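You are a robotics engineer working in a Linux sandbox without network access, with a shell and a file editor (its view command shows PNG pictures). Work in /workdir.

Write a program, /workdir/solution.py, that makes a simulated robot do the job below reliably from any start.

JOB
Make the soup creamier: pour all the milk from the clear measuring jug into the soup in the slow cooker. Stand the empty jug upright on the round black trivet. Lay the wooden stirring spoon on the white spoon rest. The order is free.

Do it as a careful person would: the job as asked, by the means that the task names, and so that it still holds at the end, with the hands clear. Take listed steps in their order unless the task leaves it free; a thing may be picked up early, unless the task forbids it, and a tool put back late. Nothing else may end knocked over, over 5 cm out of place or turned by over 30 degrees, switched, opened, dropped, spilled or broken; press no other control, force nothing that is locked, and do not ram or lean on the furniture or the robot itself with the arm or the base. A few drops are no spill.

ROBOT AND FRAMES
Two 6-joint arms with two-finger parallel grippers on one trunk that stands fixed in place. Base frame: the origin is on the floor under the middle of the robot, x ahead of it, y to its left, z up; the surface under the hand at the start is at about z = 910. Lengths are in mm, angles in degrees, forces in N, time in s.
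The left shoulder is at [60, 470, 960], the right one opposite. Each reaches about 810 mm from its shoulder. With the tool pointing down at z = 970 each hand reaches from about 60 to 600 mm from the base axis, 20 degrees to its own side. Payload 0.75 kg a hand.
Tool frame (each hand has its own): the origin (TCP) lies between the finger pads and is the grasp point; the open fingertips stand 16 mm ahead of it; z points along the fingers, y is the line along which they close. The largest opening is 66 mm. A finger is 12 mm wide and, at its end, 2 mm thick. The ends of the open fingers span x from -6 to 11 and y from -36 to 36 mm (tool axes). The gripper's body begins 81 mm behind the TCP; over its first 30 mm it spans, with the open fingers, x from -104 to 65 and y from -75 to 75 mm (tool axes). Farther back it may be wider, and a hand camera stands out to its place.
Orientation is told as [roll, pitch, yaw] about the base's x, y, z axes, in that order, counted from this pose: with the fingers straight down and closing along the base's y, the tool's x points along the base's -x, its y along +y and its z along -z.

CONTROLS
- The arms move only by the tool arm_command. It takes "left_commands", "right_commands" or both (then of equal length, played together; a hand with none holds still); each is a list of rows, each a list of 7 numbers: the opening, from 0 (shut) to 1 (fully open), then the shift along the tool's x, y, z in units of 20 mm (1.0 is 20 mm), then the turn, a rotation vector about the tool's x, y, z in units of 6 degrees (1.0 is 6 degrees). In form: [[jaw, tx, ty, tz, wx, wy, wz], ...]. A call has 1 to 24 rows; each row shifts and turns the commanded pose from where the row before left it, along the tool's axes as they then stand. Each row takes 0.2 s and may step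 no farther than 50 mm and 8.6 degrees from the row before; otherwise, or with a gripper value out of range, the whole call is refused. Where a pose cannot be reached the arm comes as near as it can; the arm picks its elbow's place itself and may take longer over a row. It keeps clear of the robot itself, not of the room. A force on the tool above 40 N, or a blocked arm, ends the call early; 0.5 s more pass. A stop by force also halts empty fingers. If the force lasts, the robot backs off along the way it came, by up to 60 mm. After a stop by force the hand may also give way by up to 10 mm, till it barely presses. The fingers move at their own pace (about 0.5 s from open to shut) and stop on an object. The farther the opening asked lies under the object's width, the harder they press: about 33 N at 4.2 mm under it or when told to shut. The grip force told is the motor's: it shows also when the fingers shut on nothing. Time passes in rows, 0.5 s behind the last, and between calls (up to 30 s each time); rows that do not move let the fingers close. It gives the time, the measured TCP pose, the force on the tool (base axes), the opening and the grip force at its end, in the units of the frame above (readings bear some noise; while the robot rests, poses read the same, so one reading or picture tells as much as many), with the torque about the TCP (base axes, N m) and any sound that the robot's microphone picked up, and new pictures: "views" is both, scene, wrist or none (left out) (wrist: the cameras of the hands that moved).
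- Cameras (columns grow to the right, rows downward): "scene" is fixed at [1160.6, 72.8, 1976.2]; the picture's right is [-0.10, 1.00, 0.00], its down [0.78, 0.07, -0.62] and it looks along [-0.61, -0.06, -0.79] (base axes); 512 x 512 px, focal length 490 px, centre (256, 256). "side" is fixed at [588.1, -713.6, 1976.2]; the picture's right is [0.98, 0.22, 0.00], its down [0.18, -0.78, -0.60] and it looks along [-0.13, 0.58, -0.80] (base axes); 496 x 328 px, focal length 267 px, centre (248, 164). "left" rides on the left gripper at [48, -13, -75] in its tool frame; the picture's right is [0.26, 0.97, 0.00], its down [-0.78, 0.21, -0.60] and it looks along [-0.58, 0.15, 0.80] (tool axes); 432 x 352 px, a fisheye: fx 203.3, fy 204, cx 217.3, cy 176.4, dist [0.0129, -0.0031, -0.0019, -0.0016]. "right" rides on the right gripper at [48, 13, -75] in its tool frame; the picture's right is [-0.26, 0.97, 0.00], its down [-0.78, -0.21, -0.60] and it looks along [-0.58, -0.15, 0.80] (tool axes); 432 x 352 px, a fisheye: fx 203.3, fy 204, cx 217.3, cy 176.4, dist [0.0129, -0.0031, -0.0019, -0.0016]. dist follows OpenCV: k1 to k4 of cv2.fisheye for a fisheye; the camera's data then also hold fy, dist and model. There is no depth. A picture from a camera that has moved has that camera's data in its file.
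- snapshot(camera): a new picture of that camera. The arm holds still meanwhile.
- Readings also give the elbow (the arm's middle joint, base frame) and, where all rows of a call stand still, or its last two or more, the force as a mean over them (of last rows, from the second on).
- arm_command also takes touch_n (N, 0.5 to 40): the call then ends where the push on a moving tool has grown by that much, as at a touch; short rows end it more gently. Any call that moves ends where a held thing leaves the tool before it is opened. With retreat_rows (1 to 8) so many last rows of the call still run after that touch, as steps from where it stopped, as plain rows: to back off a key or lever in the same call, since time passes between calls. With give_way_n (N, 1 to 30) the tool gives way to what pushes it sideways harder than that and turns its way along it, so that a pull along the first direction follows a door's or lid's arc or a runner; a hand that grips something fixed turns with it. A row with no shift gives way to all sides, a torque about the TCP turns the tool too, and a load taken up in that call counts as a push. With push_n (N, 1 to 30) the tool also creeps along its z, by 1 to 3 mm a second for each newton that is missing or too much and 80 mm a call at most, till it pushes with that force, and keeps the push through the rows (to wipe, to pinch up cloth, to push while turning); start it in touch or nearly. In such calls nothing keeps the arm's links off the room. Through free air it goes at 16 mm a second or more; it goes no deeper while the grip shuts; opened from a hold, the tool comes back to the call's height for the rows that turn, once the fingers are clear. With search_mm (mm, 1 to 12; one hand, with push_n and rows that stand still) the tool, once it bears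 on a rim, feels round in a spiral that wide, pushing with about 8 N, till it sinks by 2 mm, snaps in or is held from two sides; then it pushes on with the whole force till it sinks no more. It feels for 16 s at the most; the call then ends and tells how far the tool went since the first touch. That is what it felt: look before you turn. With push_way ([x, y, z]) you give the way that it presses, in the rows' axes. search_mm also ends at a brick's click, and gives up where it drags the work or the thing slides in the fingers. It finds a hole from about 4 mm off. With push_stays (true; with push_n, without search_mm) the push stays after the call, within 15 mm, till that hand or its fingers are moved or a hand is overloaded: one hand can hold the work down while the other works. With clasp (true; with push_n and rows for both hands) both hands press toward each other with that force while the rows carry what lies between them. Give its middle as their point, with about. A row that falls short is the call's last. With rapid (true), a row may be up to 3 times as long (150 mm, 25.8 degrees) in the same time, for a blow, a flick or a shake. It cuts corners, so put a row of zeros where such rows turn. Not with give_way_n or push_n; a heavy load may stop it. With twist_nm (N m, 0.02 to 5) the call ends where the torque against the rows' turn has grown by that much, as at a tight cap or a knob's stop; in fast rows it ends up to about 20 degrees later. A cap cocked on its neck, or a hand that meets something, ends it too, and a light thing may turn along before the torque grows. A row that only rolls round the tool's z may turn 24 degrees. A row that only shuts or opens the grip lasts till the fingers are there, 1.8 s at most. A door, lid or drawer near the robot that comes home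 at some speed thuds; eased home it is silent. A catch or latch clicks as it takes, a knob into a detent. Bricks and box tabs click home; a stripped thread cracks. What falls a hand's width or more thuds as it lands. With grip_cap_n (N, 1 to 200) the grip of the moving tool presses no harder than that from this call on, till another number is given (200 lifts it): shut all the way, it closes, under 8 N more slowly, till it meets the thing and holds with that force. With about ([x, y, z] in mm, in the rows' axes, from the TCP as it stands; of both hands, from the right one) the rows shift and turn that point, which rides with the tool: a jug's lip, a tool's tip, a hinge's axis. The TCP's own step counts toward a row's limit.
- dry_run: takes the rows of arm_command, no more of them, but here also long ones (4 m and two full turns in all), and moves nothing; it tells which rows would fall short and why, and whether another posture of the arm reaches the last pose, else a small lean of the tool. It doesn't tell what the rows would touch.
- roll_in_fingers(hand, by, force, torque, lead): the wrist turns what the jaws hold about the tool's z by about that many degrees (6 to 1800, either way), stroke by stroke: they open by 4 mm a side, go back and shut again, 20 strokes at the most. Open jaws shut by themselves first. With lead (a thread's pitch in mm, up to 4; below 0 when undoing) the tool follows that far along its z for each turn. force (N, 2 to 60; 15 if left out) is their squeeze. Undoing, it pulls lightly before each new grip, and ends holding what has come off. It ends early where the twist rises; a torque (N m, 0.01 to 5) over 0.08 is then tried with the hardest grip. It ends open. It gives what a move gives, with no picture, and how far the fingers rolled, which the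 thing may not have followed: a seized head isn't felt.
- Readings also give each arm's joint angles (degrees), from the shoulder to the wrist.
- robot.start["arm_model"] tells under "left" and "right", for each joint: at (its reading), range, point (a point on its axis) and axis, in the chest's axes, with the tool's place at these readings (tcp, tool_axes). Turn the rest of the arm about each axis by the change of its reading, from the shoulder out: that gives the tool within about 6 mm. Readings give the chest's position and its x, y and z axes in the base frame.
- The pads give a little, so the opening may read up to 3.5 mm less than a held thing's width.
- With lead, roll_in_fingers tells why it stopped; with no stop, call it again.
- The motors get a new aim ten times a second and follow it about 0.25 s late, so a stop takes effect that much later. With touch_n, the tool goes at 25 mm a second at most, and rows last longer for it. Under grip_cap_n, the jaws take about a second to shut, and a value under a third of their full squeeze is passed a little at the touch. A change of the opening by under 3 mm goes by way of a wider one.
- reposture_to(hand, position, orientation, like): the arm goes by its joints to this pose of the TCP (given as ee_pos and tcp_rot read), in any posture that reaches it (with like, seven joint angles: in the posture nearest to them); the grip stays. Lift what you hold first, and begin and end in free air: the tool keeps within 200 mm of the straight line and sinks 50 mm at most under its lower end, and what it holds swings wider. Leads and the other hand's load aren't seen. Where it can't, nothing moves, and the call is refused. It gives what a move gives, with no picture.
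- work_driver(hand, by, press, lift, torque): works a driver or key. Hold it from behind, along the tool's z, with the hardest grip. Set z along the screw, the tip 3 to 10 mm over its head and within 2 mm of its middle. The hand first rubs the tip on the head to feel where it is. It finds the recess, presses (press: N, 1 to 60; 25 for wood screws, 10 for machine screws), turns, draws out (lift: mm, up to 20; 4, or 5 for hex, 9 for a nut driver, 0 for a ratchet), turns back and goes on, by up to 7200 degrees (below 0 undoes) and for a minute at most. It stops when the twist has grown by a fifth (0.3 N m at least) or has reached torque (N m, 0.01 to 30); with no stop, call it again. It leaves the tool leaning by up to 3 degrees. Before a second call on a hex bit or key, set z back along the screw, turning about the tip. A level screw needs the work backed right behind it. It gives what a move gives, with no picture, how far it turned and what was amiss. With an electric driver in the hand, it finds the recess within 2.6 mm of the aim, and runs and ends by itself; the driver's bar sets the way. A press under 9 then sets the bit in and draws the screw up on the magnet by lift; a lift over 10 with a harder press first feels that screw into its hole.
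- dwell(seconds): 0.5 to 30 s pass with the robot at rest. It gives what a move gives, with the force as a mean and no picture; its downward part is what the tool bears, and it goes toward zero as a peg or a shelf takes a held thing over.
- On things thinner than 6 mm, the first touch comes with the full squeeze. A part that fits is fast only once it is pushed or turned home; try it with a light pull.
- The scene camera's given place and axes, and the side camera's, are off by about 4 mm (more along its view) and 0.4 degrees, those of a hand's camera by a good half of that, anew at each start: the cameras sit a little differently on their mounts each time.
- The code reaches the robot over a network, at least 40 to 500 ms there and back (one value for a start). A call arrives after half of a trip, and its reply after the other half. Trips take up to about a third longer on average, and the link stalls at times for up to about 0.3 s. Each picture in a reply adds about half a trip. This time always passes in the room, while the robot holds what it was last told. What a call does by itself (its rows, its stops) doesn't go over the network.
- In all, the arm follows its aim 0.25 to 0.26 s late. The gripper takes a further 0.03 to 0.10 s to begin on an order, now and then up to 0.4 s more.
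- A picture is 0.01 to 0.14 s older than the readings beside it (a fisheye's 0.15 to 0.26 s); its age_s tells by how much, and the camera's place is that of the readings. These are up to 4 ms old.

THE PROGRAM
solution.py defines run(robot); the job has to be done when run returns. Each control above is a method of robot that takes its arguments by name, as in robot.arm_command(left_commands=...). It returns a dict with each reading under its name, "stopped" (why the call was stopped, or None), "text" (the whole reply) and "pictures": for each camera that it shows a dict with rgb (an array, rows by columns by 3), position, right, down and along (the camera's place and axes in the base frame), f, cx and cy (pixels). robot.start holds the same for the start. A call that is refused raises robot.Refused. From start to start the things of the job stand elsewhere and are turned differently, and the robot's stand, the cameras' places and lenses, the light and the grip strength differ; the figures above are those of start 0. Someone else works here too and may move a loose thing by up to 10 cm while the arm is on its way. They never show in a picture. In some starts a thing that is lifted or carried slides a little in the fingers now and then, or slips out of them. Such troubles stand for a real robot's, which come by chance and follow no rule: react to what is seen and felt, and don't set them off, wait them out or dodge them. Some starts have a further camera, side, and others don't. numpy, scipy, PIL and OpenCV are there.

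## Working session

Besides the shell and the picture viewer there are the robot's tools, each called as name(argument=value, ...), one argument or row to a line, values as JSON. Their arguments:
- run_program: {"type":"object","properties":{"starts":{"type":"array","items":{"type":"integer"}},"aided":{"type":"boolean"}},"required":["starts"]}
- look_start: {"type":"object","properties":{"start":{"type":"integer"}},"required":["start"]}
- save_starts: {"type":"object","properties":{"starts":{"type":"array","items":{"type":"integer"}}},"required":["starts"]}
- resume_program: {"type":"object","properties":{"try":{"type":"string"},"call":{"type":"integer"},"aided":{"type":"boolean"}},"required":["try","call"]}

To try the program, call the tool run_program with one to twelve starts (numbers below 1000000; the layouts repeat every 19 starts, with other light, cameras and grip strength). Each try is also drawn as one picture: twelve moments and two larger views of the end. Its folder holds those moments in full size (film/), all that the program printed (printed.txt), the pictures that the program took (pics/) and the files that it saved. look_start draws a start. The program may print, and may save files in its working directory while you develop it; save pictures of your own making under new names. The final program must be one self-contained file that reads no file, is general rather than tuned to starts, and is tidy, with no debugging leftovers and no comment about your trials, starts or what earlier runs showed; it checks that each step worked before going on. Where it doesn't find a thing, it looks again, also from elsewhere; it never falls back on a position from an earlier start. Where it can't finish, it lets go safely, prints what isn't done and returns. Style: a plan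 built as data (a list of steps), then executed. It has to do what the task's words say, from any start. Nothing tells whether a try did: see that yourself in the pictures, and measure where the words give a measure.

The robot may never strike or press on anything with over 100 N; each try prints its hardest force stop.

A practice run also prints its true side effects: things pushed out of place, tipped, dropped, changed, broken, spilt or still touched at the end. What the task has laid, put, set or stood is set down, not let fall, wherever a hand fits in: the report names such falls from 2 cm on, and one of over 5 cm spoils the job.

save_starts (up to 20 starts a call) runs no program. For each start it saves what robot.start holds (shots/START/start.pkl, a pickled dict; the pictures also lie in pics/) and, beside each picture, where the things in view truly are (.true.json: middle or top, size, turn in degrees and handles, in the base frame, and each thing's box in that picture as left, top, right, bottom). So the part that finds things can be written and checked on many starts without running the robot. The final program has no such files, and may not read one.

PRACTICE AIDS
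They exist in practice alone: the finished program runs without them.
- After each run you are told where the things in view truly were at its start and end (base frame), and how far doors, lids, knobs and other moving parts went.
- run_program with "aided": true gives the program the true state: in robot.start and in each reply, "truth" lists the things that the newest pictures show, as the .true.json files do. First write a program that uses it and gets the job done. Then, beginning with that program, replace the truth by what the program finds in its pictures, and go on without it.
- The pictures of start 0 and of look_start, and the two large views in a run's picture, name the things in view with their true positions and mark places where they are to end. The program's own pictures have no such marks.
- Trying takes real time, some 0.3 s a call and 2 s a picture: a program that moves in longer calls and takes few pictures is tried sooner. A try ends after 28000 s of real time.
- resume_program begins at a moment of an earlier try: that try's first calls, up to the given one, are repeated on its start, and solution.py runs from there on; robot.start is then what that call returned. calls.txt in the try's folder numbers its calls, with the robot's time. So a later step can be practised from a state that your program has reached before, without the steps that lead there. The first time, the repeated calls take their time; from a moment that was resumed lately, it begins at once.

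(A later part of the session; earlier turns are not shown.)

View /workdir/dev/c.png

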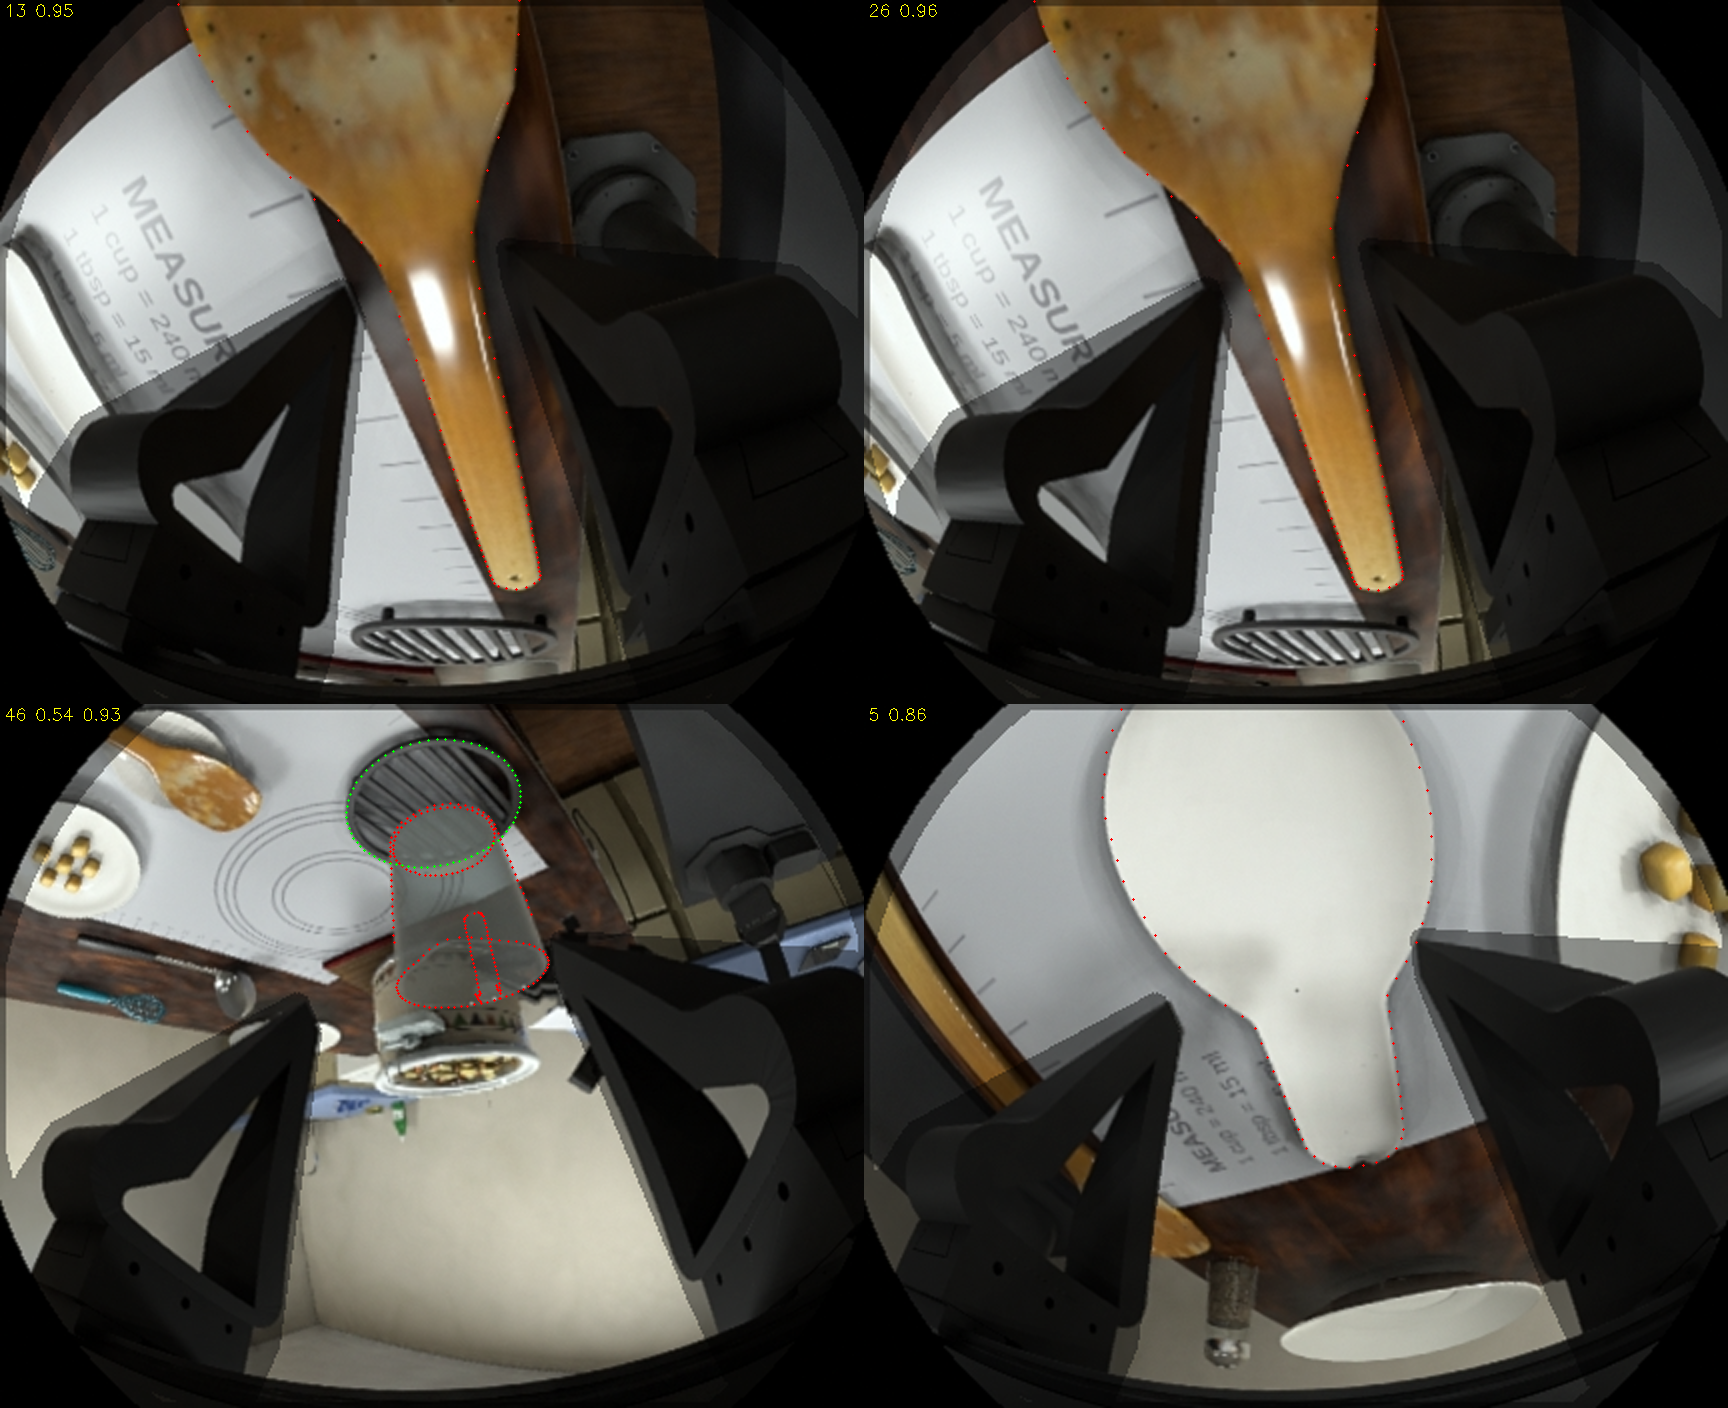

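```bash
cd /workdir && cut -c1-250 runs/014_start9/log.txt | sed -n '/== lay_spoon/,/== park/p' | sed 's/q \[.*\]  true/true/' | cut -c1-190; for s in 1 3 5 8 16; do grep -A2 "right released" runs/014_start$s/log.txt | cut -c1-60| tr '\n' ' '; echo; done
```

```text
== lay_spoon
   right move t 152 [ 487.5 -315.1 1061.5] err [-2.4  0.2 -1.5] F [-21.7, -7.2, -11.4] w 22.3 true [ 484. -344. 1051.] yaw 81.0 tilt 2 z [1041.0, 1062.0] 
   right move t 155 [ 517.1 -305.1  981.1] err [-1.1  0.   3.1] F [4.2, 2.6, 7.8] w 22.3 true [ 513. -333.  971.] yaw 81.0 tilt 1 z [961.0, 981.0] 
   #27 scene search spoon rest [419.6 181.2 910.3 160.8  -0.   -0. ] merit 0.65 fit 0.65 shown 1.00 col 0.78 true [ 517. -318.  925.] yaw 81.0 tilt 11 z [901.0, 948.0]
   #28 side search spoon rest [ 744.4   11.2  910.  -127.6   -0.     0. ] merit 0.70 fit 0.70 shown 1.00 col 1.00 true [ 517. -318.  925.] yaw 81.0 tilt 11 z [901.0, 948.0]
   lower to 943.0
   right lower t 160 [ 518.1 -305.   973.9] err [-1.1  0.1  3. ] F [4.5, 2.4, 6.9] w 22.3 true [ 514. -333.  963.] yaw 81.0 tilt 1 z [954.0, 973.0] 
   right lower t 161 [ 518.4 -304.9  970.1] err [-0.8  0.2  3.2] F [5.1, 2.1, 8.0] w 22.3 true [ 515. -333.  960.] yaw 81.0 tilt 1 z [950.0, 970.0] 
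   right lower t 162 [ 518.8 -305.   965.6] err [-0.4  0.1  2.7] F [5.1, 2.5, 7.3] w 22.3 true [ 515. -333.  955.] yaw 81.0 tilt 1 z [946.0, 965.0] 
   right lower t 163 [ 518.8 -304.9  962.5] err [-0.4  0.2  3.6] F [4.2, 2.3, 6.4] w 22.3 true [ 515. -333.  952.] yaw 81.0 tilt 1 z [942.0, 962.0] 
   right lower t 164 [ 519.  -305.2  957.9] err [-0.2 -0.1  3. ] F [4.2, 1.9, 6.7] w 22.3 true [ 515. -333.  948.] yaw 81.0 tilt 1 z [938.0, 958.0] 
   right lower t 165 [ 519.  -305.2  953.9] err [-0.2 -0.1  3. ] F [4.7, 2.4, 6.0] w 22.3 true [ 515. -333.  944.] yaw 81.0 tilt 1 z [934.0, 953.0] 
   right lower t 166 [ 518.2 -305.3  949.8] err [-1.  -0.2  2.9] F [5.9, 2.2, 6.8] w 22.3 true [ 514. -334.  940.] yaw 81.0 tilt 1 z [930.0, 949.0] 
   right lower t 167 [ 518.9 -305.1  947.3] err [-0.3  0.   4.4] F [3.9, 2.4, 7.6] w 22.3 true [ 515. -333.  937.] yaw 81.0 tilt 1 z [928.0, 946.0] 
   right lower t 168 [ 518.7 -305.7  943.5] err [-0.5 -0.6  4.6] F [5.5, 1.8, 8.6] w 22.3 true [ 515. -334.  932.] yaw 81.0 tilt 2 z [920.0, 943.0] 
   right lower t 168 [ 519.3 -305.5  943.1] err [ 0.1 -0.4  8.2] F [5.3, 0.7, 12.8] w 22.3 true [ 515. -334.  931.] yaw 81.0 tilt 2 z [919.0, 943.0] 
   right lower t 170 [ 519.3 -305.5  943. ] err [ 0.1 -0.4  4.1] F [-6.6, -2.3, 5.4] w 22.3 true [ 515. -334.  931.] yaw 81.0 tilt 2 z [918.0, 944.0] 
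   right released t 172 [ 519.2 -305.5  943. ] err [-0.  -0.4  4.1] F [6.1, 3.2, 2.7] w 32.6 q [ 20.  27.  73.   0.  79. 119.]   
      true [ 515. -334.  931.] yaw 81.0 tilt 2 z [918.0, 944.0]
      true [ 514. -334.  931.] yaw 82.0 tilt 3 z [919.0, 944.0]
   right move t 176 [ 517.8 -306.1 1057.4] err [-1.5 -1.4 -1.5] F [-25.7, -9.2, -12.6] w 32.6 q [ 20.  28.  51.   0. 102. 119.]   
== check_spoon
   right move t 181 [ 436.1 -308.7 1135.4] err [ 4.1  0.4 -9.5] F [16.9, 7.7, 11.3] w 66.0 q [28.  0. 78. -9. 86. 28.]   
   #30 right spot wooden spoon [ 508.3 -337.4  925.5   83.2    5.9   -1.4] merit 0.99 fit 0.99 shown 1.00 col 0.93 true [ 514. -334.  931.] yaw 82.0 tilt 3 z [919.0, 944.0]
   #30 right track spoon rest [ 509.3 -308.7  910.1   80.1    0.9    0.9] merit 0.82 fit 0.95 shown 0.52 col 0.68 true [ 518. -318.  925.] yaw 81.0 tilt 11 z [901.0, 948.0]
== park
   right released t 93 [ 592.5 -342.   939.9] err [ 0.6 -0.4       true [ 595. -313.  933.] yaw -89.0 tilt 19 z [911.0, 9       true [ 592. -313.  932.] yaw -89.0 tilt 2 z [920.0, 94 
   right released t 99 [ 488.2 -324.4  941.9] err [1.6 1.1 4       true [ 487. -296.  930.] yaw -90.0 tilt 2 z [918.0, 94       true [ 487. -296.  931.] yaw -90.0 tilt 2 z [920.0, 94 
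   right released t 82 [ 493.4 -421.1  941.1] err [ 0.8 -0.5       true [ 495. -391.  931.] yaw -95.0 tilt 3 z [918.0, 94       true [ 493. -391.  932.] yaw -95.0 tilt 7 z [917.0, 94 
   right released t 88 [ 475.  -456.5  942. ] err [2.  0.8 4       true [ 470. -427.  931.] yaw -79.0 tilt 4 z [917.0, 94       true [ 470. -427.  932.] yaw -78.0 tilt 7 z [917.0, 94 
   right released t 79 [ 468.  -268.9  944.4] err [0.2 0.9 5       true [ 467. -298.  933.] yaw 89.0 tilt 4 z [921.0, 945       true [ 468. -299.  932.] yaw 89.0 tilt 5 z [917.0, 947 
```

```bash
cd /workdir && ls && cat build.sh && wc -l src/*.py dev/log.py && cat src/a_geom.py
```

```text
build.sh
dev
pics
runs
shots
solution.py
src
src_v12
start0
#!/bin/sh
cd /workdir; cat src/a_geom.py src/b_vision.py src/c_arm.py src/d_job.py > solution.py
[ "$1" = log ] && cat dev/log.py >> solution.py
python3 -c "import solution" && wc -l solution.py; rm -rf __pycache__
  103 src/a_geom.py
  390 src/b_vision.py
  134 src/c_arm.py
  421 src/d_job.py
   83 dev/log.py
 1131 total
import re
from dataclasses import dataclass
from functools import cached_property
from typing import Callable

import cv2
import numpy as np
from scipy import fft
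from scipy.spatial.transform import Rotation

TABLE = 910.0


# ---------------------------------------------------------------- poses (4 x 4; mm, degrees)

def shift(x=0.0, y=0.0, z=0.0):
    pose = np.eye(4)
    pose[:3, 3] = x, y, z
    return pose


def turn(x=0.0, y=0.0, z=0.0):
    """The pose that a rotation vector gives."""
    pose = np.eye(4)
    pose[:3, :3] = cv2.Rodrigues(np.radians([x, y, z]))[0]
    return pose


def place(pose):
    return pose[:3, 3]


def yaw_of(pose):
    return heading(pose[:3, 0])


def tilt_of(pose):
    return np.degrees(np.arccos(np.clip(pose[2, 2], -1, 1)))


def heading(vector):
    return np.degrees(np.arctan2(vector[1], vector[0]))


def wrap(angle):
    return (angle + 180) % 360 - 180


def carry(pose, points):
    return np.asarray(points, float) @ pose[:3, :3].T + pose[:3, 3]


def inverse(pose):
    return np.linalg.inv(pose)


def rotation_vector(matrix):
    return Rotation.from_matrix(matrix[:3, :3]).as_rotvec(degrees=True)


def nudged(pose, change):
    """The pose shifted by change[:3] and turned about its own origin by change[3:], in base axes."""
    return shift(*(place(pose) + change[:3])) @ turn(*change[3:]) @ shift(*-place(pose)) @ pose


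def difference(pose, start):
    """The change that nudges start into pose."""
    return np.r_[place(pose) - place(start), rotation_vector(pose[:3, :3] @ start[:3, :3].T)]


def distance(a, b):
    return np.linalg.norm(place(a) - place(b))


def flat_distance(a, b):
    return np.linalg.norm(place(a)[:2] - place(b)[:2])


def pointing(yaw, dip):
    """Tool axes with the fingers heading at yaw and dipping below the level, the camera underneath."""
    return turn(z=yaw) @ turn(y=dip + 90)


def facing(tool):
    """The yaw that pointing() would take for this tool pose."""
    return wrap(heading(tool[:3, 1]) - 90)


def levelled(pose):
    return shift(*place(pose)) @ turn(z=yaw_of(pose))


def unit(vectors):
    return vectors / (np.linalg.norm(vectors, axis=-1, keepdims=True) + 1e-9)


def way_out(point, pose, span, clearance):
    """The level shift that takes a point to a clearance from the span of a pose's x axis."""
    along = np.clip(carry(inverse(pose), point)[0], *span)
    away = (point - carry(pose, (along, 0, 0))) * (1, 1, 0)
    return unit(away) * max(0.0, clearance - np.linalg.norm(away))
```

```bash
cd /workdir && cat src/b_vision.py
```

```text
# ---------------------------------------------------------------- pictures

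LENS_CIRCLE = 1.08      # radians from a fisheye's axis that hold picture
FINGER = np.array([(14, -3, 5), (5, -3, 5), (-19, 4, -60), (-14, 4, -75), (28, 4, -48), (29, 22, -47),
                   (29, 22, -60), (23, 25, -75), (-14, 25, -75)], float)


class View:
    """A picture with its camera, and which of its pixels show the room."""

    def __init__(self, picture, tool=None, opening=None):
        self.lens = picture
        self.rgb = np.asarray(picture["rgb"], np.float32)
        self.eye = np.asarray(picture["position"], float)
        self.axes = np.array([picture["right"], picture["down"], picture["along"]], float)
        self.on_hand = tool is not None
        self.shown = np.zeros(self.rgb.shape[:2], np.float32)
        self.shown[3:-3, 3:-3] = 1
        if self.on_hand:
            rows, columns = np.indices(self.shown.shape)
            self.shown[np.hypot(columns - picture["cx"], rows - picture["cy"]) > LENS_CIRCLE * picture["f"]] = 0
            for side in (-1, 1):
                self.hide(carry(tool, (FINGER + (0, opening / 2, 0)) * (1, side, 1)))

    def project(self, points):
        x, y, z = np.moveaxis((points - self.eye) @ self.axes.T, -1, 0)
        lens = self.lens
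        if lens.get("model") == "fisheye":
            radius = np.hypot(x, y) + 1e-9
            angle = np.arctan2(radius, z)
            scale = angle * np.polyval([*lens["dist"][::-1], 1], np.minimum(angle, 1.4) ** 2) / radius
        else:
            scale = 1 / np.maximum(z, 1)
        return np.stack([lens["cx"] + lens["f"] * scale * x, lens["cy"] + lens.get("fy", lens["f"]) * scale * y], -1)

    def hide(self, corners):
        """Rule out the pixels that a convex body covers."""
        hull = cv2.convexHull(np.int32(np.round(self.project(corners))))
        cv2.fillConvexPoly(self.shown, hull, 0)
        cv2.polylines(self.shown, [hull], True, 0, 7)

    @cached_property
    def smooth(self):
        return cv2.GaussianBlur(self.rgb, (0, 0), 0.7)

    @cached_property
    def edges(self):
        return edge_directions(self.smooth, self.white)

    def edge_along(self, pixels, normals):
        """At each pixel, how well an edge with that normal shows, from -1 to 1."""
        return (sample(self.edges, pixels) * doubled(normals)).sum(-1) * sample(self.shown, pixels)

    @cached_property
    def white(self):
        """The colour of white things on the table in this picture."""
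        rgb, shown = self.from_above(TABLE, TABLE_AREA, 10.0)
        pixels = rgb[shown > 0.5] if (shown > 0.5).sum() > 200 else self.rgb.reshape(-1, 3)
        level = pixels.min(1)
        return np.maximum(pixels[level >= np.percentile(level, 92)].mean(0), 100)

    def from_above(self, height, area, pitch):
        """The picture laid flat on a level plane; rows run along y and columns along x."""
        x, y = np.meshgrid(np.arange(area[0], area[1], pitch), np.arange(area[2], area[3], pitch))
        pixels = self.project(np.stack([x, y, np.full_like(x, height)], -1))
        return sample(self.smooth, pixels), sample(self.shown, pixels)


def sample(image, pixels):
    return cv2.remap(image, np.ascontiguousarray(pixels, np.float32), None, cv2.INTER_LINEAR)


def edge_directions(rgb, white):
    """Per pixel, the direction across its edge as a doubled angle, of length 1 where the edge is clear."""
    dx, dy = (cv2.Sobel(rgb, -1, *order, scale=1 / 8) for order in ((1, 0), (0, 1)))
    xx, yy, xy = (cv2.GaussianBlur(part.mean(2), (0, 0), 0.7) for part in (dx * dx, dy * dy, dx * dy))
    faint = float(0.012 * white.mean()) ** 2
    return np.dstack([xx - yy, 2 * xy]) / (xx + yy + faint)[..., None]


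def doubled(normals):
    x, y = normals[..., 0], normals[..., 1]
    return np.stack([x * x - y * y, 2 * x * y], -1)


def across(tangents):
    return unit(tangents[..., ::-1] * (1, -1))


# ---------------------------------------------------------------- the shapes of the things

TABLE_AREA = (150.0, 950.0, -800.0, 620.0)

JUG_HEIGHT, JUG_FOOT, JUG_MOUTH, SPOUT = 145.0, 50.0, 60.0, 12.0
HANDLE_THICKNESS, HANDLE_WIDTH = 10.6, 21.6
HANDLE_LINE = [(93, 36), (95.6, 115), (94.4, 121.3), (90.7, 126.9), (85, 130.6), (78.5, 131.8), (63, 131.8)]
CROCK_HEIGHT, CROCK_OPENING, CROCK_OUTSIDE = 217.0, (139.0, 108.0), (172.0, 140.0)
TRIVET_HEIGHT, TRIVET_RADIUS = 19.0, 90.0
SPOON_PROFILE = [(-164.5, 2), (-160, 8), (-153, 12.8), (-143, 13.6), (-36, 11.2), (24, 9.9), (51, 10.3), (60, 14.2),
                 (73, 21.5), (85, 27), (102, 31.6), (121, 33.5), (138, 32.2), (153, 27.3), (160, 19), (164.5, 7)]
REST_PROFILE = [(-109, 6), (-103.5, 17), (-91, 22.7), (-17, 24), (-1.5, 35.5), (16, 43.5), (44, 47.5), (70, 44.5),
                (88, 36), (100, 25), (109, 10)]


@dataclass(frozen=True)
class Shape:
    """How a thing looks, in its own frame: origin on the table, x along the thing."""
    name: str
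    outline: Callable       # the eye's place -> the lines that show as edges
    level_lines: list       # those of them that are level and the same from everywhere
    patch: list             # level rings that bound a part of known colour
    colour: Callable        # white-balanced pixels -> how well each fits that colour, 0 to 1
    yaws: range
    sure: float = 0.72      # the least merit that counts as a find
    has_handle: bool = False


def oval(a, b, z, count=48):
    angles = np.linspace(0, 2 * np.pi, count + 1)
    return np.c_[a * np.cos(angles), b * np.sin(angles), np.full(count + 1, z)]


def evenly(line, step):
    line = np.asarray(line, float)
    length = np.r_[0, np.cumsum(np.linalg.norm(np.diff(line, axis=0), axis=1))]
    marks = np.linspace(0, length[-1], max(3, int(length[-1] / step) + 1))
    return np.stack([np.interp(marks, length, column) for column in line.T], -1)


def mirrored(profile, z):
    half = np.c_[profile, np.full(len(profile), z)]
    return evenly(np.vstack([half, half[::-1] * (1, -1, 1), half[:1]]), 7)


def ramp(value, zero, one):
    return np.clip((value - zero) / (one - zero), 0, 1)


def saturation(rgb):
    return 1 - rgb.min(-1) / (rgb.max(-1) + 0.02)


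def white_glaze(rgb):
    return ramp(rgb.min(-1), 0.5, 0.75) * ramp(saturation(rgb), 0.35, 0.2)


def milk_white(rgb):
    return ramp(rgb.min(-1), 0.2, 0.35) * ramp(saturation(rgb), 0.4, 0.25)


def cast_iron(rgb):
    return ramp(rgb.max(-1), 0.75, 0.5) * ramp(saturation(rgb), 0.5, 0.3)


def light_wood(rgb):
    return ramp(rgb[..., 1], 0.22, 0.36) * ramp(1 - rgb[..., 2] / (rgb[..., 0] + 0.02), 0.15, 0.35)


def jug_rim():
    rim = oval(1, 1, JUG_HEIGHT, 60)
    from_spout = np.arctan2(rim[:, 1], -rim[:, 0])
    rim[:, :2] *= (JUG_MOUTH + SPOUT * np.exp(-(from_spout / 0.3) ** 2))[:, None]
    return rim


RIM = jug_rim()
HANDLE = evenly([(x, 0, z) for x, z in HANDLE_LINE], 4.5)


def handle_outline(eye):
    def skin(directions):
        return (directions * HANDLE_THICKNESS + np.tanh(5 * directions) * (0, HANDLE_WIDTH - HANDLE_THICKNESS, 0)) / 2
    sight = unit(HANDLE - eye)
    out = unit(np.cross(np.gradient(HANDLE, axis=0), sight))
    angles = np.radians(np.linspace(20, 160, 9))[:, None]
    round_end = np.cos(angles) * out[0] + np.sin(angles) * np.cross(out[0], sight[0])
    return [HANDLE + skin(out), HANDLE - skin(out), HANDLE[0] + skin(round_end)]


def jug_outline(eye):
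    taper = (JUG_MOUTH - JUG_FOOT) / JUG_HEIGHT
    half = np.arccos(np.clip((JUG_FOOT + taper * eye[2]) / (np.hypot(*eye[:2]) + 1e-9), -1, 0.99))
    front = np.radians(heading(eye)) + half * np.linspace(-1, 1, 21)
    lines = [RIM, np.c_[JUG_FOOT * np.cos(front), JUG_FOOT * np.sin(front), np.ones(21)]]
    heights = np.linspace(6, 105, 15)
    for angle in front[[0, -1]]:
        radii = JUG_FOOT + taper * heights
        lines.append(np.c_[radii * np.cos(angle), radii * np.sin(angle), heights])
    return lines + handle_outline(eye)


def flat_shape(name, lines, *looks):
    return Shape(name, lambda eye: lines, lines, *looks)


def jug_shape(level):
    radius = JUG_FOOT - 2.5 + (JUG_MOUTH - JUG_FOOT) * level / JUG_HEIGHT
    milk = oval(radius, radius, level, 52)
    return Shape("measuring jug", lambda eye: jug_outline(eye) + [milk], [oval(JUG_MOUTH, JUG_MOUTH, JUG_HEIGHT), milk],
                 [oval(42, 42, level)], milk_white, range(1), sure=0.55, has_handle=True)


FULL_JUG, EMPTY_JUG = jug_shape(28.4), jug_shape(3.0)
CROCK = flat_shape("slow cooker", [oval(*CROCK_OPENING, CROCK_HEIGHT - 9, 72), oval(*CROCK_OUTSIDE, CROCK_HEIGHT - 6, 72)],
                   [oval(166, 134, CROCK_HEIGHT - 6), oval(146, 115, CROCK_HEIGHT - 6)], white_glaze, range(0, 180, 6), 0.6)
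TRIVET = flat_shape("trivet", [oval(89, 89, TRIVET_HEIGHT - 3, 72)],
                    [oval(88, 88, TRIVET_HEIGHT - 3), oval(78, 78, TRIVET_HEIGHT - 3)], cast_iron, range(1), 0.6)
SPOON = flat_shape("wooden spoon", [mirrored(SPOON_PROFILE, 6)], [mirrored(SPOON_PROFILE, 6)], light_wood, range(0, 360, 3))
REST = flat_shape("spoon rest", [mirrored(REST_PROFILE, 22)], [mirrored(REST_PROFILE, 22)], white_glaze, range(0, 360, 4))


# ---------------------------------------------------------------- finding a shape in a picture

@dataclass
class Sighting:
    pose: np.ndarray
    shown: float        # the share of the outline that lies in view
    matched: float      # the share of the whole outline that lies on edges of the picture
    colour: float

    @property
    def merit(self):
        """How sure a find this is, from 0 to 1; most of the thing has to be in view."""
        return self.matched / max(self.shown, 0.6) * min(1.0, self.colour / 0.6)

    @property
    def fit(self):
        """How well the part in view fits, from 0 to 1."""
        return self.matched / max(self.shown, 0.25)


def trace(view, outline, pose):
    """The outline's points in the thing's frame, and their pixels and normals in the picture."""
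    lines = outline(carry(inverse(pose), view.eye))
    points = np.vstack(lines)
    tangents = unit(np.vstack([np.gradient(line, axis=0) for line in lines]))
    pixels = view.project(carry(pose, points))
    return points, pixels, across(view.project(carry(pose, points + tangents)) - pixels)


def nearest_edges(view, pixels, normals, reach):
    """Along each normal, the offset of the likeliest edge and how clear it is (0 to 1)."""
    steps = np.arange(-reach - 1, reach + 1.01, 0.5)
    probes = pixels[:, None] + normals[:, None] * steps[:, None]
    beside = across(normals)[:, None] * 1.3
    profile = sum(sample(view.smooth, probes + side * beside) for side in (-1, 0, 1)) / 3
    slope = np.sqrt(((profile[:, 2:] - profile[:, :-2]) ** 2).mean(2))
    before, here, after = slope[:, :-2], slope[:, 1:-1], slope[:, 2:]
    steps, probes = steps[2:-2], probes[:, 2:-2]
    clear = ramp(view.edge_along(probes, normals[:, None]), 0.05, 0.5) * (here > before) * (here >= after)
    rank = clear * here ** 0.4 * np.exp(-(steps / reach) ** 2)
    best = np.arange(len(pixels)), rank.argmax(1)
    peak = (after[best] - before[best]) / (2 * here[best] - before[best] - after[best] + 1e-6)
    return steps[best[1]] + 0.25 * np.clip(peak, -1, 1), clear[best]


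def polish(view, shape, pose, prior, spread):
    """Pull the pose onto the picture's edges; it is held to the prior by the spread of its six parts."""
    probes = 0.1 * np.eye(6)
    for reach in (6, 5, 4, 3, 2.5, 2, 2):
        points, pixels, normals = trace(view, shape.outline, pose)
        offsets, clear = nearest_edges(view, pixels, normals, reach)
        slopes = np.stack([((view.project(carry(nudged(pose, probe), points)) - pixels) * normals).sum(1) / 0.1
                           for probe in probes], 1)
        astray, change, noise = difference(pose, prior), np.zeros(6), reach / 3
        for _ in range(4):
            weights = clear / (noise ** 2 + (offsets - slopes @ change) ** 2) / 2
            change = np.linalg.solve(slopes.T * weights @ slopes + np.diag(spread ** -2),
                                     slopes.T * weights @ offsets - astray / spread ** 2)
        pose = nudged(pose, change)
    return judge(view, shape, pose)


def judge(view, shape, pose):
    _, pixels, normals = trace(view, shape.outline, pose)
    offsets, clear = nearest_edges(view, pixels, normals, 2.5)
    shown = sample(view.shown, pixels[None])[0]
    mask, half = patch_mask(shape, 0, 4.0)
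    inside = np.c_[(columns - half) * 4.0, (rows - half) * 4.0, np.full(len(rows), shape.patch[0][0, 2])]
    spots = view.project(carry(pose, inside))[None]
    seen = sample(view.shown, spots)
    colour = (shape.colour(sample(view.smooth, spots) / view.white) * seen).sum() / (seen.sum() + 1)
    return Sighting(pose, shown.mean(), (clear * ramp(np.abs(offsets), 1.8, 0.8)).mean(), colour)


def patch_mask(shape, yaw, pitch):
    half = int(np.linalg.norm(shape.patch[0][:, :2], axis=1).max() / pitch) + 1
    mask = np.zeros((2 * half + 1,) * 2, np.float32)
    cv2.fillPoly(mask, [np.int32(np.round(carry(turn(z=yaw), ring)[:, :2] / pitch)) + half for ring in shape.patch], 1)
    return mask, half


def line_kernel(line, yaw, pitch):
    line = carry(turn(z=yaw), evenly(line, pitch))[:, :2]
    half = int(np.abs(line).max() / pitch) + 2
    kernel = np.zeros((2 * half + 1, 2 * half + 1, 2), np.float32)
    columns, rows = (np.int32(np.round(line / pitch)) + half).T
    np.add.at(kernel, (rows, columns), doubled(across(np.gradient(line, axis=0))) / len(line))
    return kernel


def candidates(view, shape, area, floor, count=4, pitch=4.0):
    """The level poses in the area at which the shape's level lines and colour fit best."""
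    rgb, shown = view.from_above(floor + shape.patch[0][0, 2], area, pitch)
    size = [fft.next_fast_len(int(n + 180 / pitch), True) for n in shown.shape]
    tint = fft.rfft2(np.float32((shape.colour(rgb / view.white) - 0.5) * shown), size)
    fields = []
    for line in shape.level_lines:
        rgb, shown = view.from_above(floor + line[0, 2], area, pitch)
        inside = cv2.erode(shown, np.ones((3, 3), np.uint8))
        fields += [fft.rfft2(part * inside, size) for part in cv2.split(edge_directions(rgb, view.white))]

    def correlate(spectra, kernels):
        product = 0
        for spectrum, kernel in zip(spectra, kernels):
            padded = np.zeros(size, np.float32)
            span = np.arange(len(kernel)) - len(kernel) // 2
            padded[np.ix_(-span, -span)] = kernel
            product = product + spectrum * fft.rfft2(padded)
        return fft.irfft2(product, size)[:shown.shape[0], :shown.shape[1]]

    scores = []
    for yaw in shape.yaws:
        lines = [part for line in shape.level_lines for part in cv2.split(line_kernel(line, yaw, pitch))]
        mask, _ = patch_mask(shape, yaw, pitch)
        scores.append(correlate(fields, lines) * (0.5 + correlate([tint], [mask / mask.sum()])))
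    score, which = np.max(scores, 0), np.argmax(scores, 0)
    for _ in range(count):
        row, column = np.unravel_index(score.argmax(), score.shape)
        yield shift(area[0] + column * pitch, area[2] + row * pitch, floor) @ turn(z=shape.yaws[which[row, column]])
        cv2.circle(score, (int(column), int(row)), int(25 / pitch), -1, -1)


def handle_turns(view, pose):
    """The jug's pose turned about its axis to the two yaws at which handle and spout fit best."""
    def outline(eye):
        return handle_outline(eye) + [RIM[22:39]]
    poses = [pose @ turn(z=yaw) for yaw in range(0, 360, 3)]
    traces = [trace(view, outline, turned) for turned in poses]
    score = view.edge_along(np.array([t[1] for t in traces]), np.array([t[2] for t in traces])).mean(1)
    first = score.argmax()
    score[np.abs(wrap(3 * (np.arange(len(poses)) - first))) < 20] = -1
    return [poses[first], poses[score.argmax()]]


def spread_of(view):
    """How far a level thing may seem out of place and tilted, given how well the camera's pose is known."""
    return np.array([30, 30, 10, 3, 3, 30.0] if view.on_hand else [30, 30, 4, 0.4, 0.4, 30.0])


def search(view, shape, area=TABLE_AREA, floor=TABLE):
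    """The best sighting of the shape standing anywhere in the area."""
    found, spread = [], spread_of(view)
    for pose in candidates(view, shape, area, floor):
        if shape.has_handle:
            round_body = flat_shape(shape.name, shape.level_lines, shape.patch, shape.colour, shape.yaws)
            body = polish(view, round_body, pose, pose, spread).pose
            found += [polish(view, shape, turned, shift(*place(pose)) @ turn(z=yaw_of(turned)), spread)
                      for turned in handle_turns(view, body)]
        else:
            found.append(polish(view, shape, pose, pose, spread))
    return max(found, key=lambda sighting: sighting.merit)


def track(view, shape, guess, reach=(30, 30, 18), spread=None):
    """The best sighting of the shape within reach of a guessed pose."""
    moves = np.stack(np.meshgrid(*(np.arange(-r, r + 1, 3.0) for r in reach)), -1).reshape(-1, 3)
    points, _, normals = trace(view, shape.outline, guess)
    score = view.edge_along(view.project(carry(guess, points[::2]) + moves[:, None]), normals[::2]).mean(1)
    found = []
    for _ in range(3):
        move = moves[score.argmax()]
        found.append(polish(view, shape, shift(*move) @ guess, guess, np.array(spread or spread_of(view), float)))
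        score[np.linalg.norm(moves - move, axis=1) < 10] = -1
    return max(found, key=lambda sighting: sighting.matched)


def spot(view, shape, guess):
    """The best sighting of the shape at a guessed pose or wherever it has been pushed from there."""
    x, y, z = place(guess)
    found = track(view, shape, guess), search(view, shape, (x - 300, x + 300, y - 300, y + 300), z)
    return max(found, key=lambda sighting: sighting.merit)


def hide_spoon(view, spoon):
    for part in (SPOON_PROFILE[:7], SPOON_PROFILE[6:]):
        view.hide(carry(spoon, np.vstack([mirrored(part, 2), mirrored(part, 10)])))
```

```bash
cd /workdir && cat src/c_arm.py
```

```text
# ---------------------------------------------------------------- the arms

FULL_OPENING = 66.0
EASY_STRETCH = 0.91     # on a straighter arm, the friction of the joints reads as a blow


class Trouble(Exception):
    """A step did not work."""


@dataclass
class Load:
    """A thing in a hand."""
    name: str
    grip: np.ndarray        # the hand's pose in the thing's frame
    origin: np.ndarray      # where the thing was taken from


def between(start, end, mm, degrees):
    """Poses on the straight way from start to end, no farther apart than mm and degrees."""
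    change = difference(end, start)
    count = int(max(1, np.ceil(np.linalg.norm(change[:3]) / mm), np.ceil(np.linalg.norm(change[3:]) / degrees)))
    return [nudged(start, change * (i + 1) / count) for i in range(count)]


class Arm:
    """One arm, moved by poses in the base frame."""

    def __init__(self, robot, side):
        self.robot, self.side, self.reading = robot, side, robot.start
        self.aim = self.home = self.pose
        self.opening, self.load = FULL_OPENING, None
        model = robot.start["arm_model"][side]
        shoulder, elbow, wrist = (np.array(model["point"][i]) for i in (1, 3, 5))
        self.shoulder = shoulder + robot.start["chest position"]
        self.links = [np.linalg.norm(link) for link in (elbow - shoulder, wrist - elbow, model["tcp"] - wrist)]

    @property
    def pose(self):
        roll, pitch, yaw = self.reading[self.side + "_tcp_rot"]
        return shift(*self.reading[self.side + "_ee_pos"]) @ turn(z=yaw) @ turn(y=pitch) @ turn(x=roll) @ turn(y=180)

    @property
    def width(self):
        return self.reading[self.side + "_gripper_width"]

    def inward(self, point):
        """The level direction from a point to the shoulder."""
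        return unit((self.shoulder - point) * (1, 1, 0))

    def stretch(self, pose):
        """The wrist's distance from the shoulder, as a share of the straight arm."""
        return np.linalg.norm(carry(pose, (0, 0, -self.links[2])) - self.shoulder) / sum(self.links[:2])

    def within_reach(self, pose):
        """A pose in free air, drawn toward the shoulder as far as the arm needs."""
        nearer = [shift(*self.inward(place(pose)) * mm) @ pose for mm in range(0, 300, 5)]
        return next((near for near in nearer if self.stretch(near) < EASY_STRETCH), pose)

    def rows(self, poses):
        steps = [inverse(before) @ pose for before, pose in zip([self.aim, *poses], poses)]
        return [[self.opening / FULL_OPENING, *(place(step) / 20).tolist(), *(rotation_vector(step) / 6).tolist()]
                for step in steps]

    def play(self, poses):
        """Go through the poses, one a row, watching the way and the grip."""
        for batch in (poses[i:i + 24] for i in range(0, len(poses), 24)):
            self.reading = self.robot.arm_command(**{self.side + "_commands": self.rows(batch)})
            stopped, short = self.reading["stopped"], re.search(r"out of reach\D*(\d+)", self.reading["text"])
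            last_reached = [self.aim, *batch][int(short[1]) - 1 if short else -1]
            self.aim = self.pose if stopped or short else last_reached
            if self.load and (self.width < 0.8 or "left the tool" in (stopped or "")):
                lost, self.load = self.load, None
                raise Trouble(f"the {lost.name} slipped out of the {self.side} hand")
            if short and not stopped:
                self.reposture(last_reached)
            if stopped or short:
                raise Trouble(f"the {self.side} arm did not get there: {stopped or 'out of reach'}")

    def reposture(self, pose):
        """Go to a pose by the joints, which also makes the commanded pose known again."""
        angles = Rotation.from_matrix((pose @ turn(y=180))[:3, :3]).as_euler("xyz", degrees=True)
        self.reading = self.robot.reposture_to(hand=self.side, position=place(pose).tolist(), orientation=angles.tolist(),
                                               like=list(self.reading[self.side + "_joint angles"]))
        self.aim = pose

    def move(self, *targets, mm=20, degrees=6):
        self.play([pose for start, end in zip([self.aim, *targets], targets) for pose in between(start, end, mm, degrees)])

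    def swing(self, target, **pace):
        """Move, taking a wide turn by way of facing ahead, where the wrist has room."""
        start, end = facing(self.aim), facing(target)
        halfway = shift(*(place(self.aim) + place(target)) / 2) @ pointing((start + end) / 2, 90)
        self.move(*([halfway] if abs(end - start) > 150 else []), target, **pace)

    def settle(self, target):
        """Make up for the soft joints until the hand rests at the target."""
        for _ in range(4):
            error = difference(target, self.pose)
            if np.linalg.norm(error[:3]) < 1.5 and np.linalg.norm(error[3:]) < 1.5:
                break
            self.move(nudged(self.aim, error), mm=10)

    def lower(self, height):
        """Sink straight down until something bears the hand, which is to be at about that height."""
        heights = [place(self.pose)[2]] * 2
        while heights[-1] > height - 20:
            self.move(shift(z=-4) @ self.aim)
            heights.append(place(self.pose)[2])
            pressing = self.reading[self.side + "_force"][2] > 18 or len(heights) > 50
            if pressing and heights[-1] > height + 20:
                self.move(shift(z=40) @ self.aim, mm=10)
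                raise Trouble(f"something is in the {self.side} hand's way")
            if pressing or (heights[-1] < height + 12 and heights[-3] - heights[-1] < 4.6):
                self.move(shift(z=4) @ self.aim)
                return
        raise Trouble(f"the {self.side} hand found nothing to bear it")

    def wait(self, seconds):
        self.play([self.aim] * round(seconds / 0.2))

    def set_opening(self, opening):
        self.opening = opening
        self.wait(0.8)

    def look(self):
        self.wait(0.2)
        return View(self.robot.snapshot(camera=self.side)["pictures"][self.side], self.pose, self.width)

    def park(self):
        self.opening = FULL_OPENING
        self.swing(self.home, mm=25, degrees=7)
```

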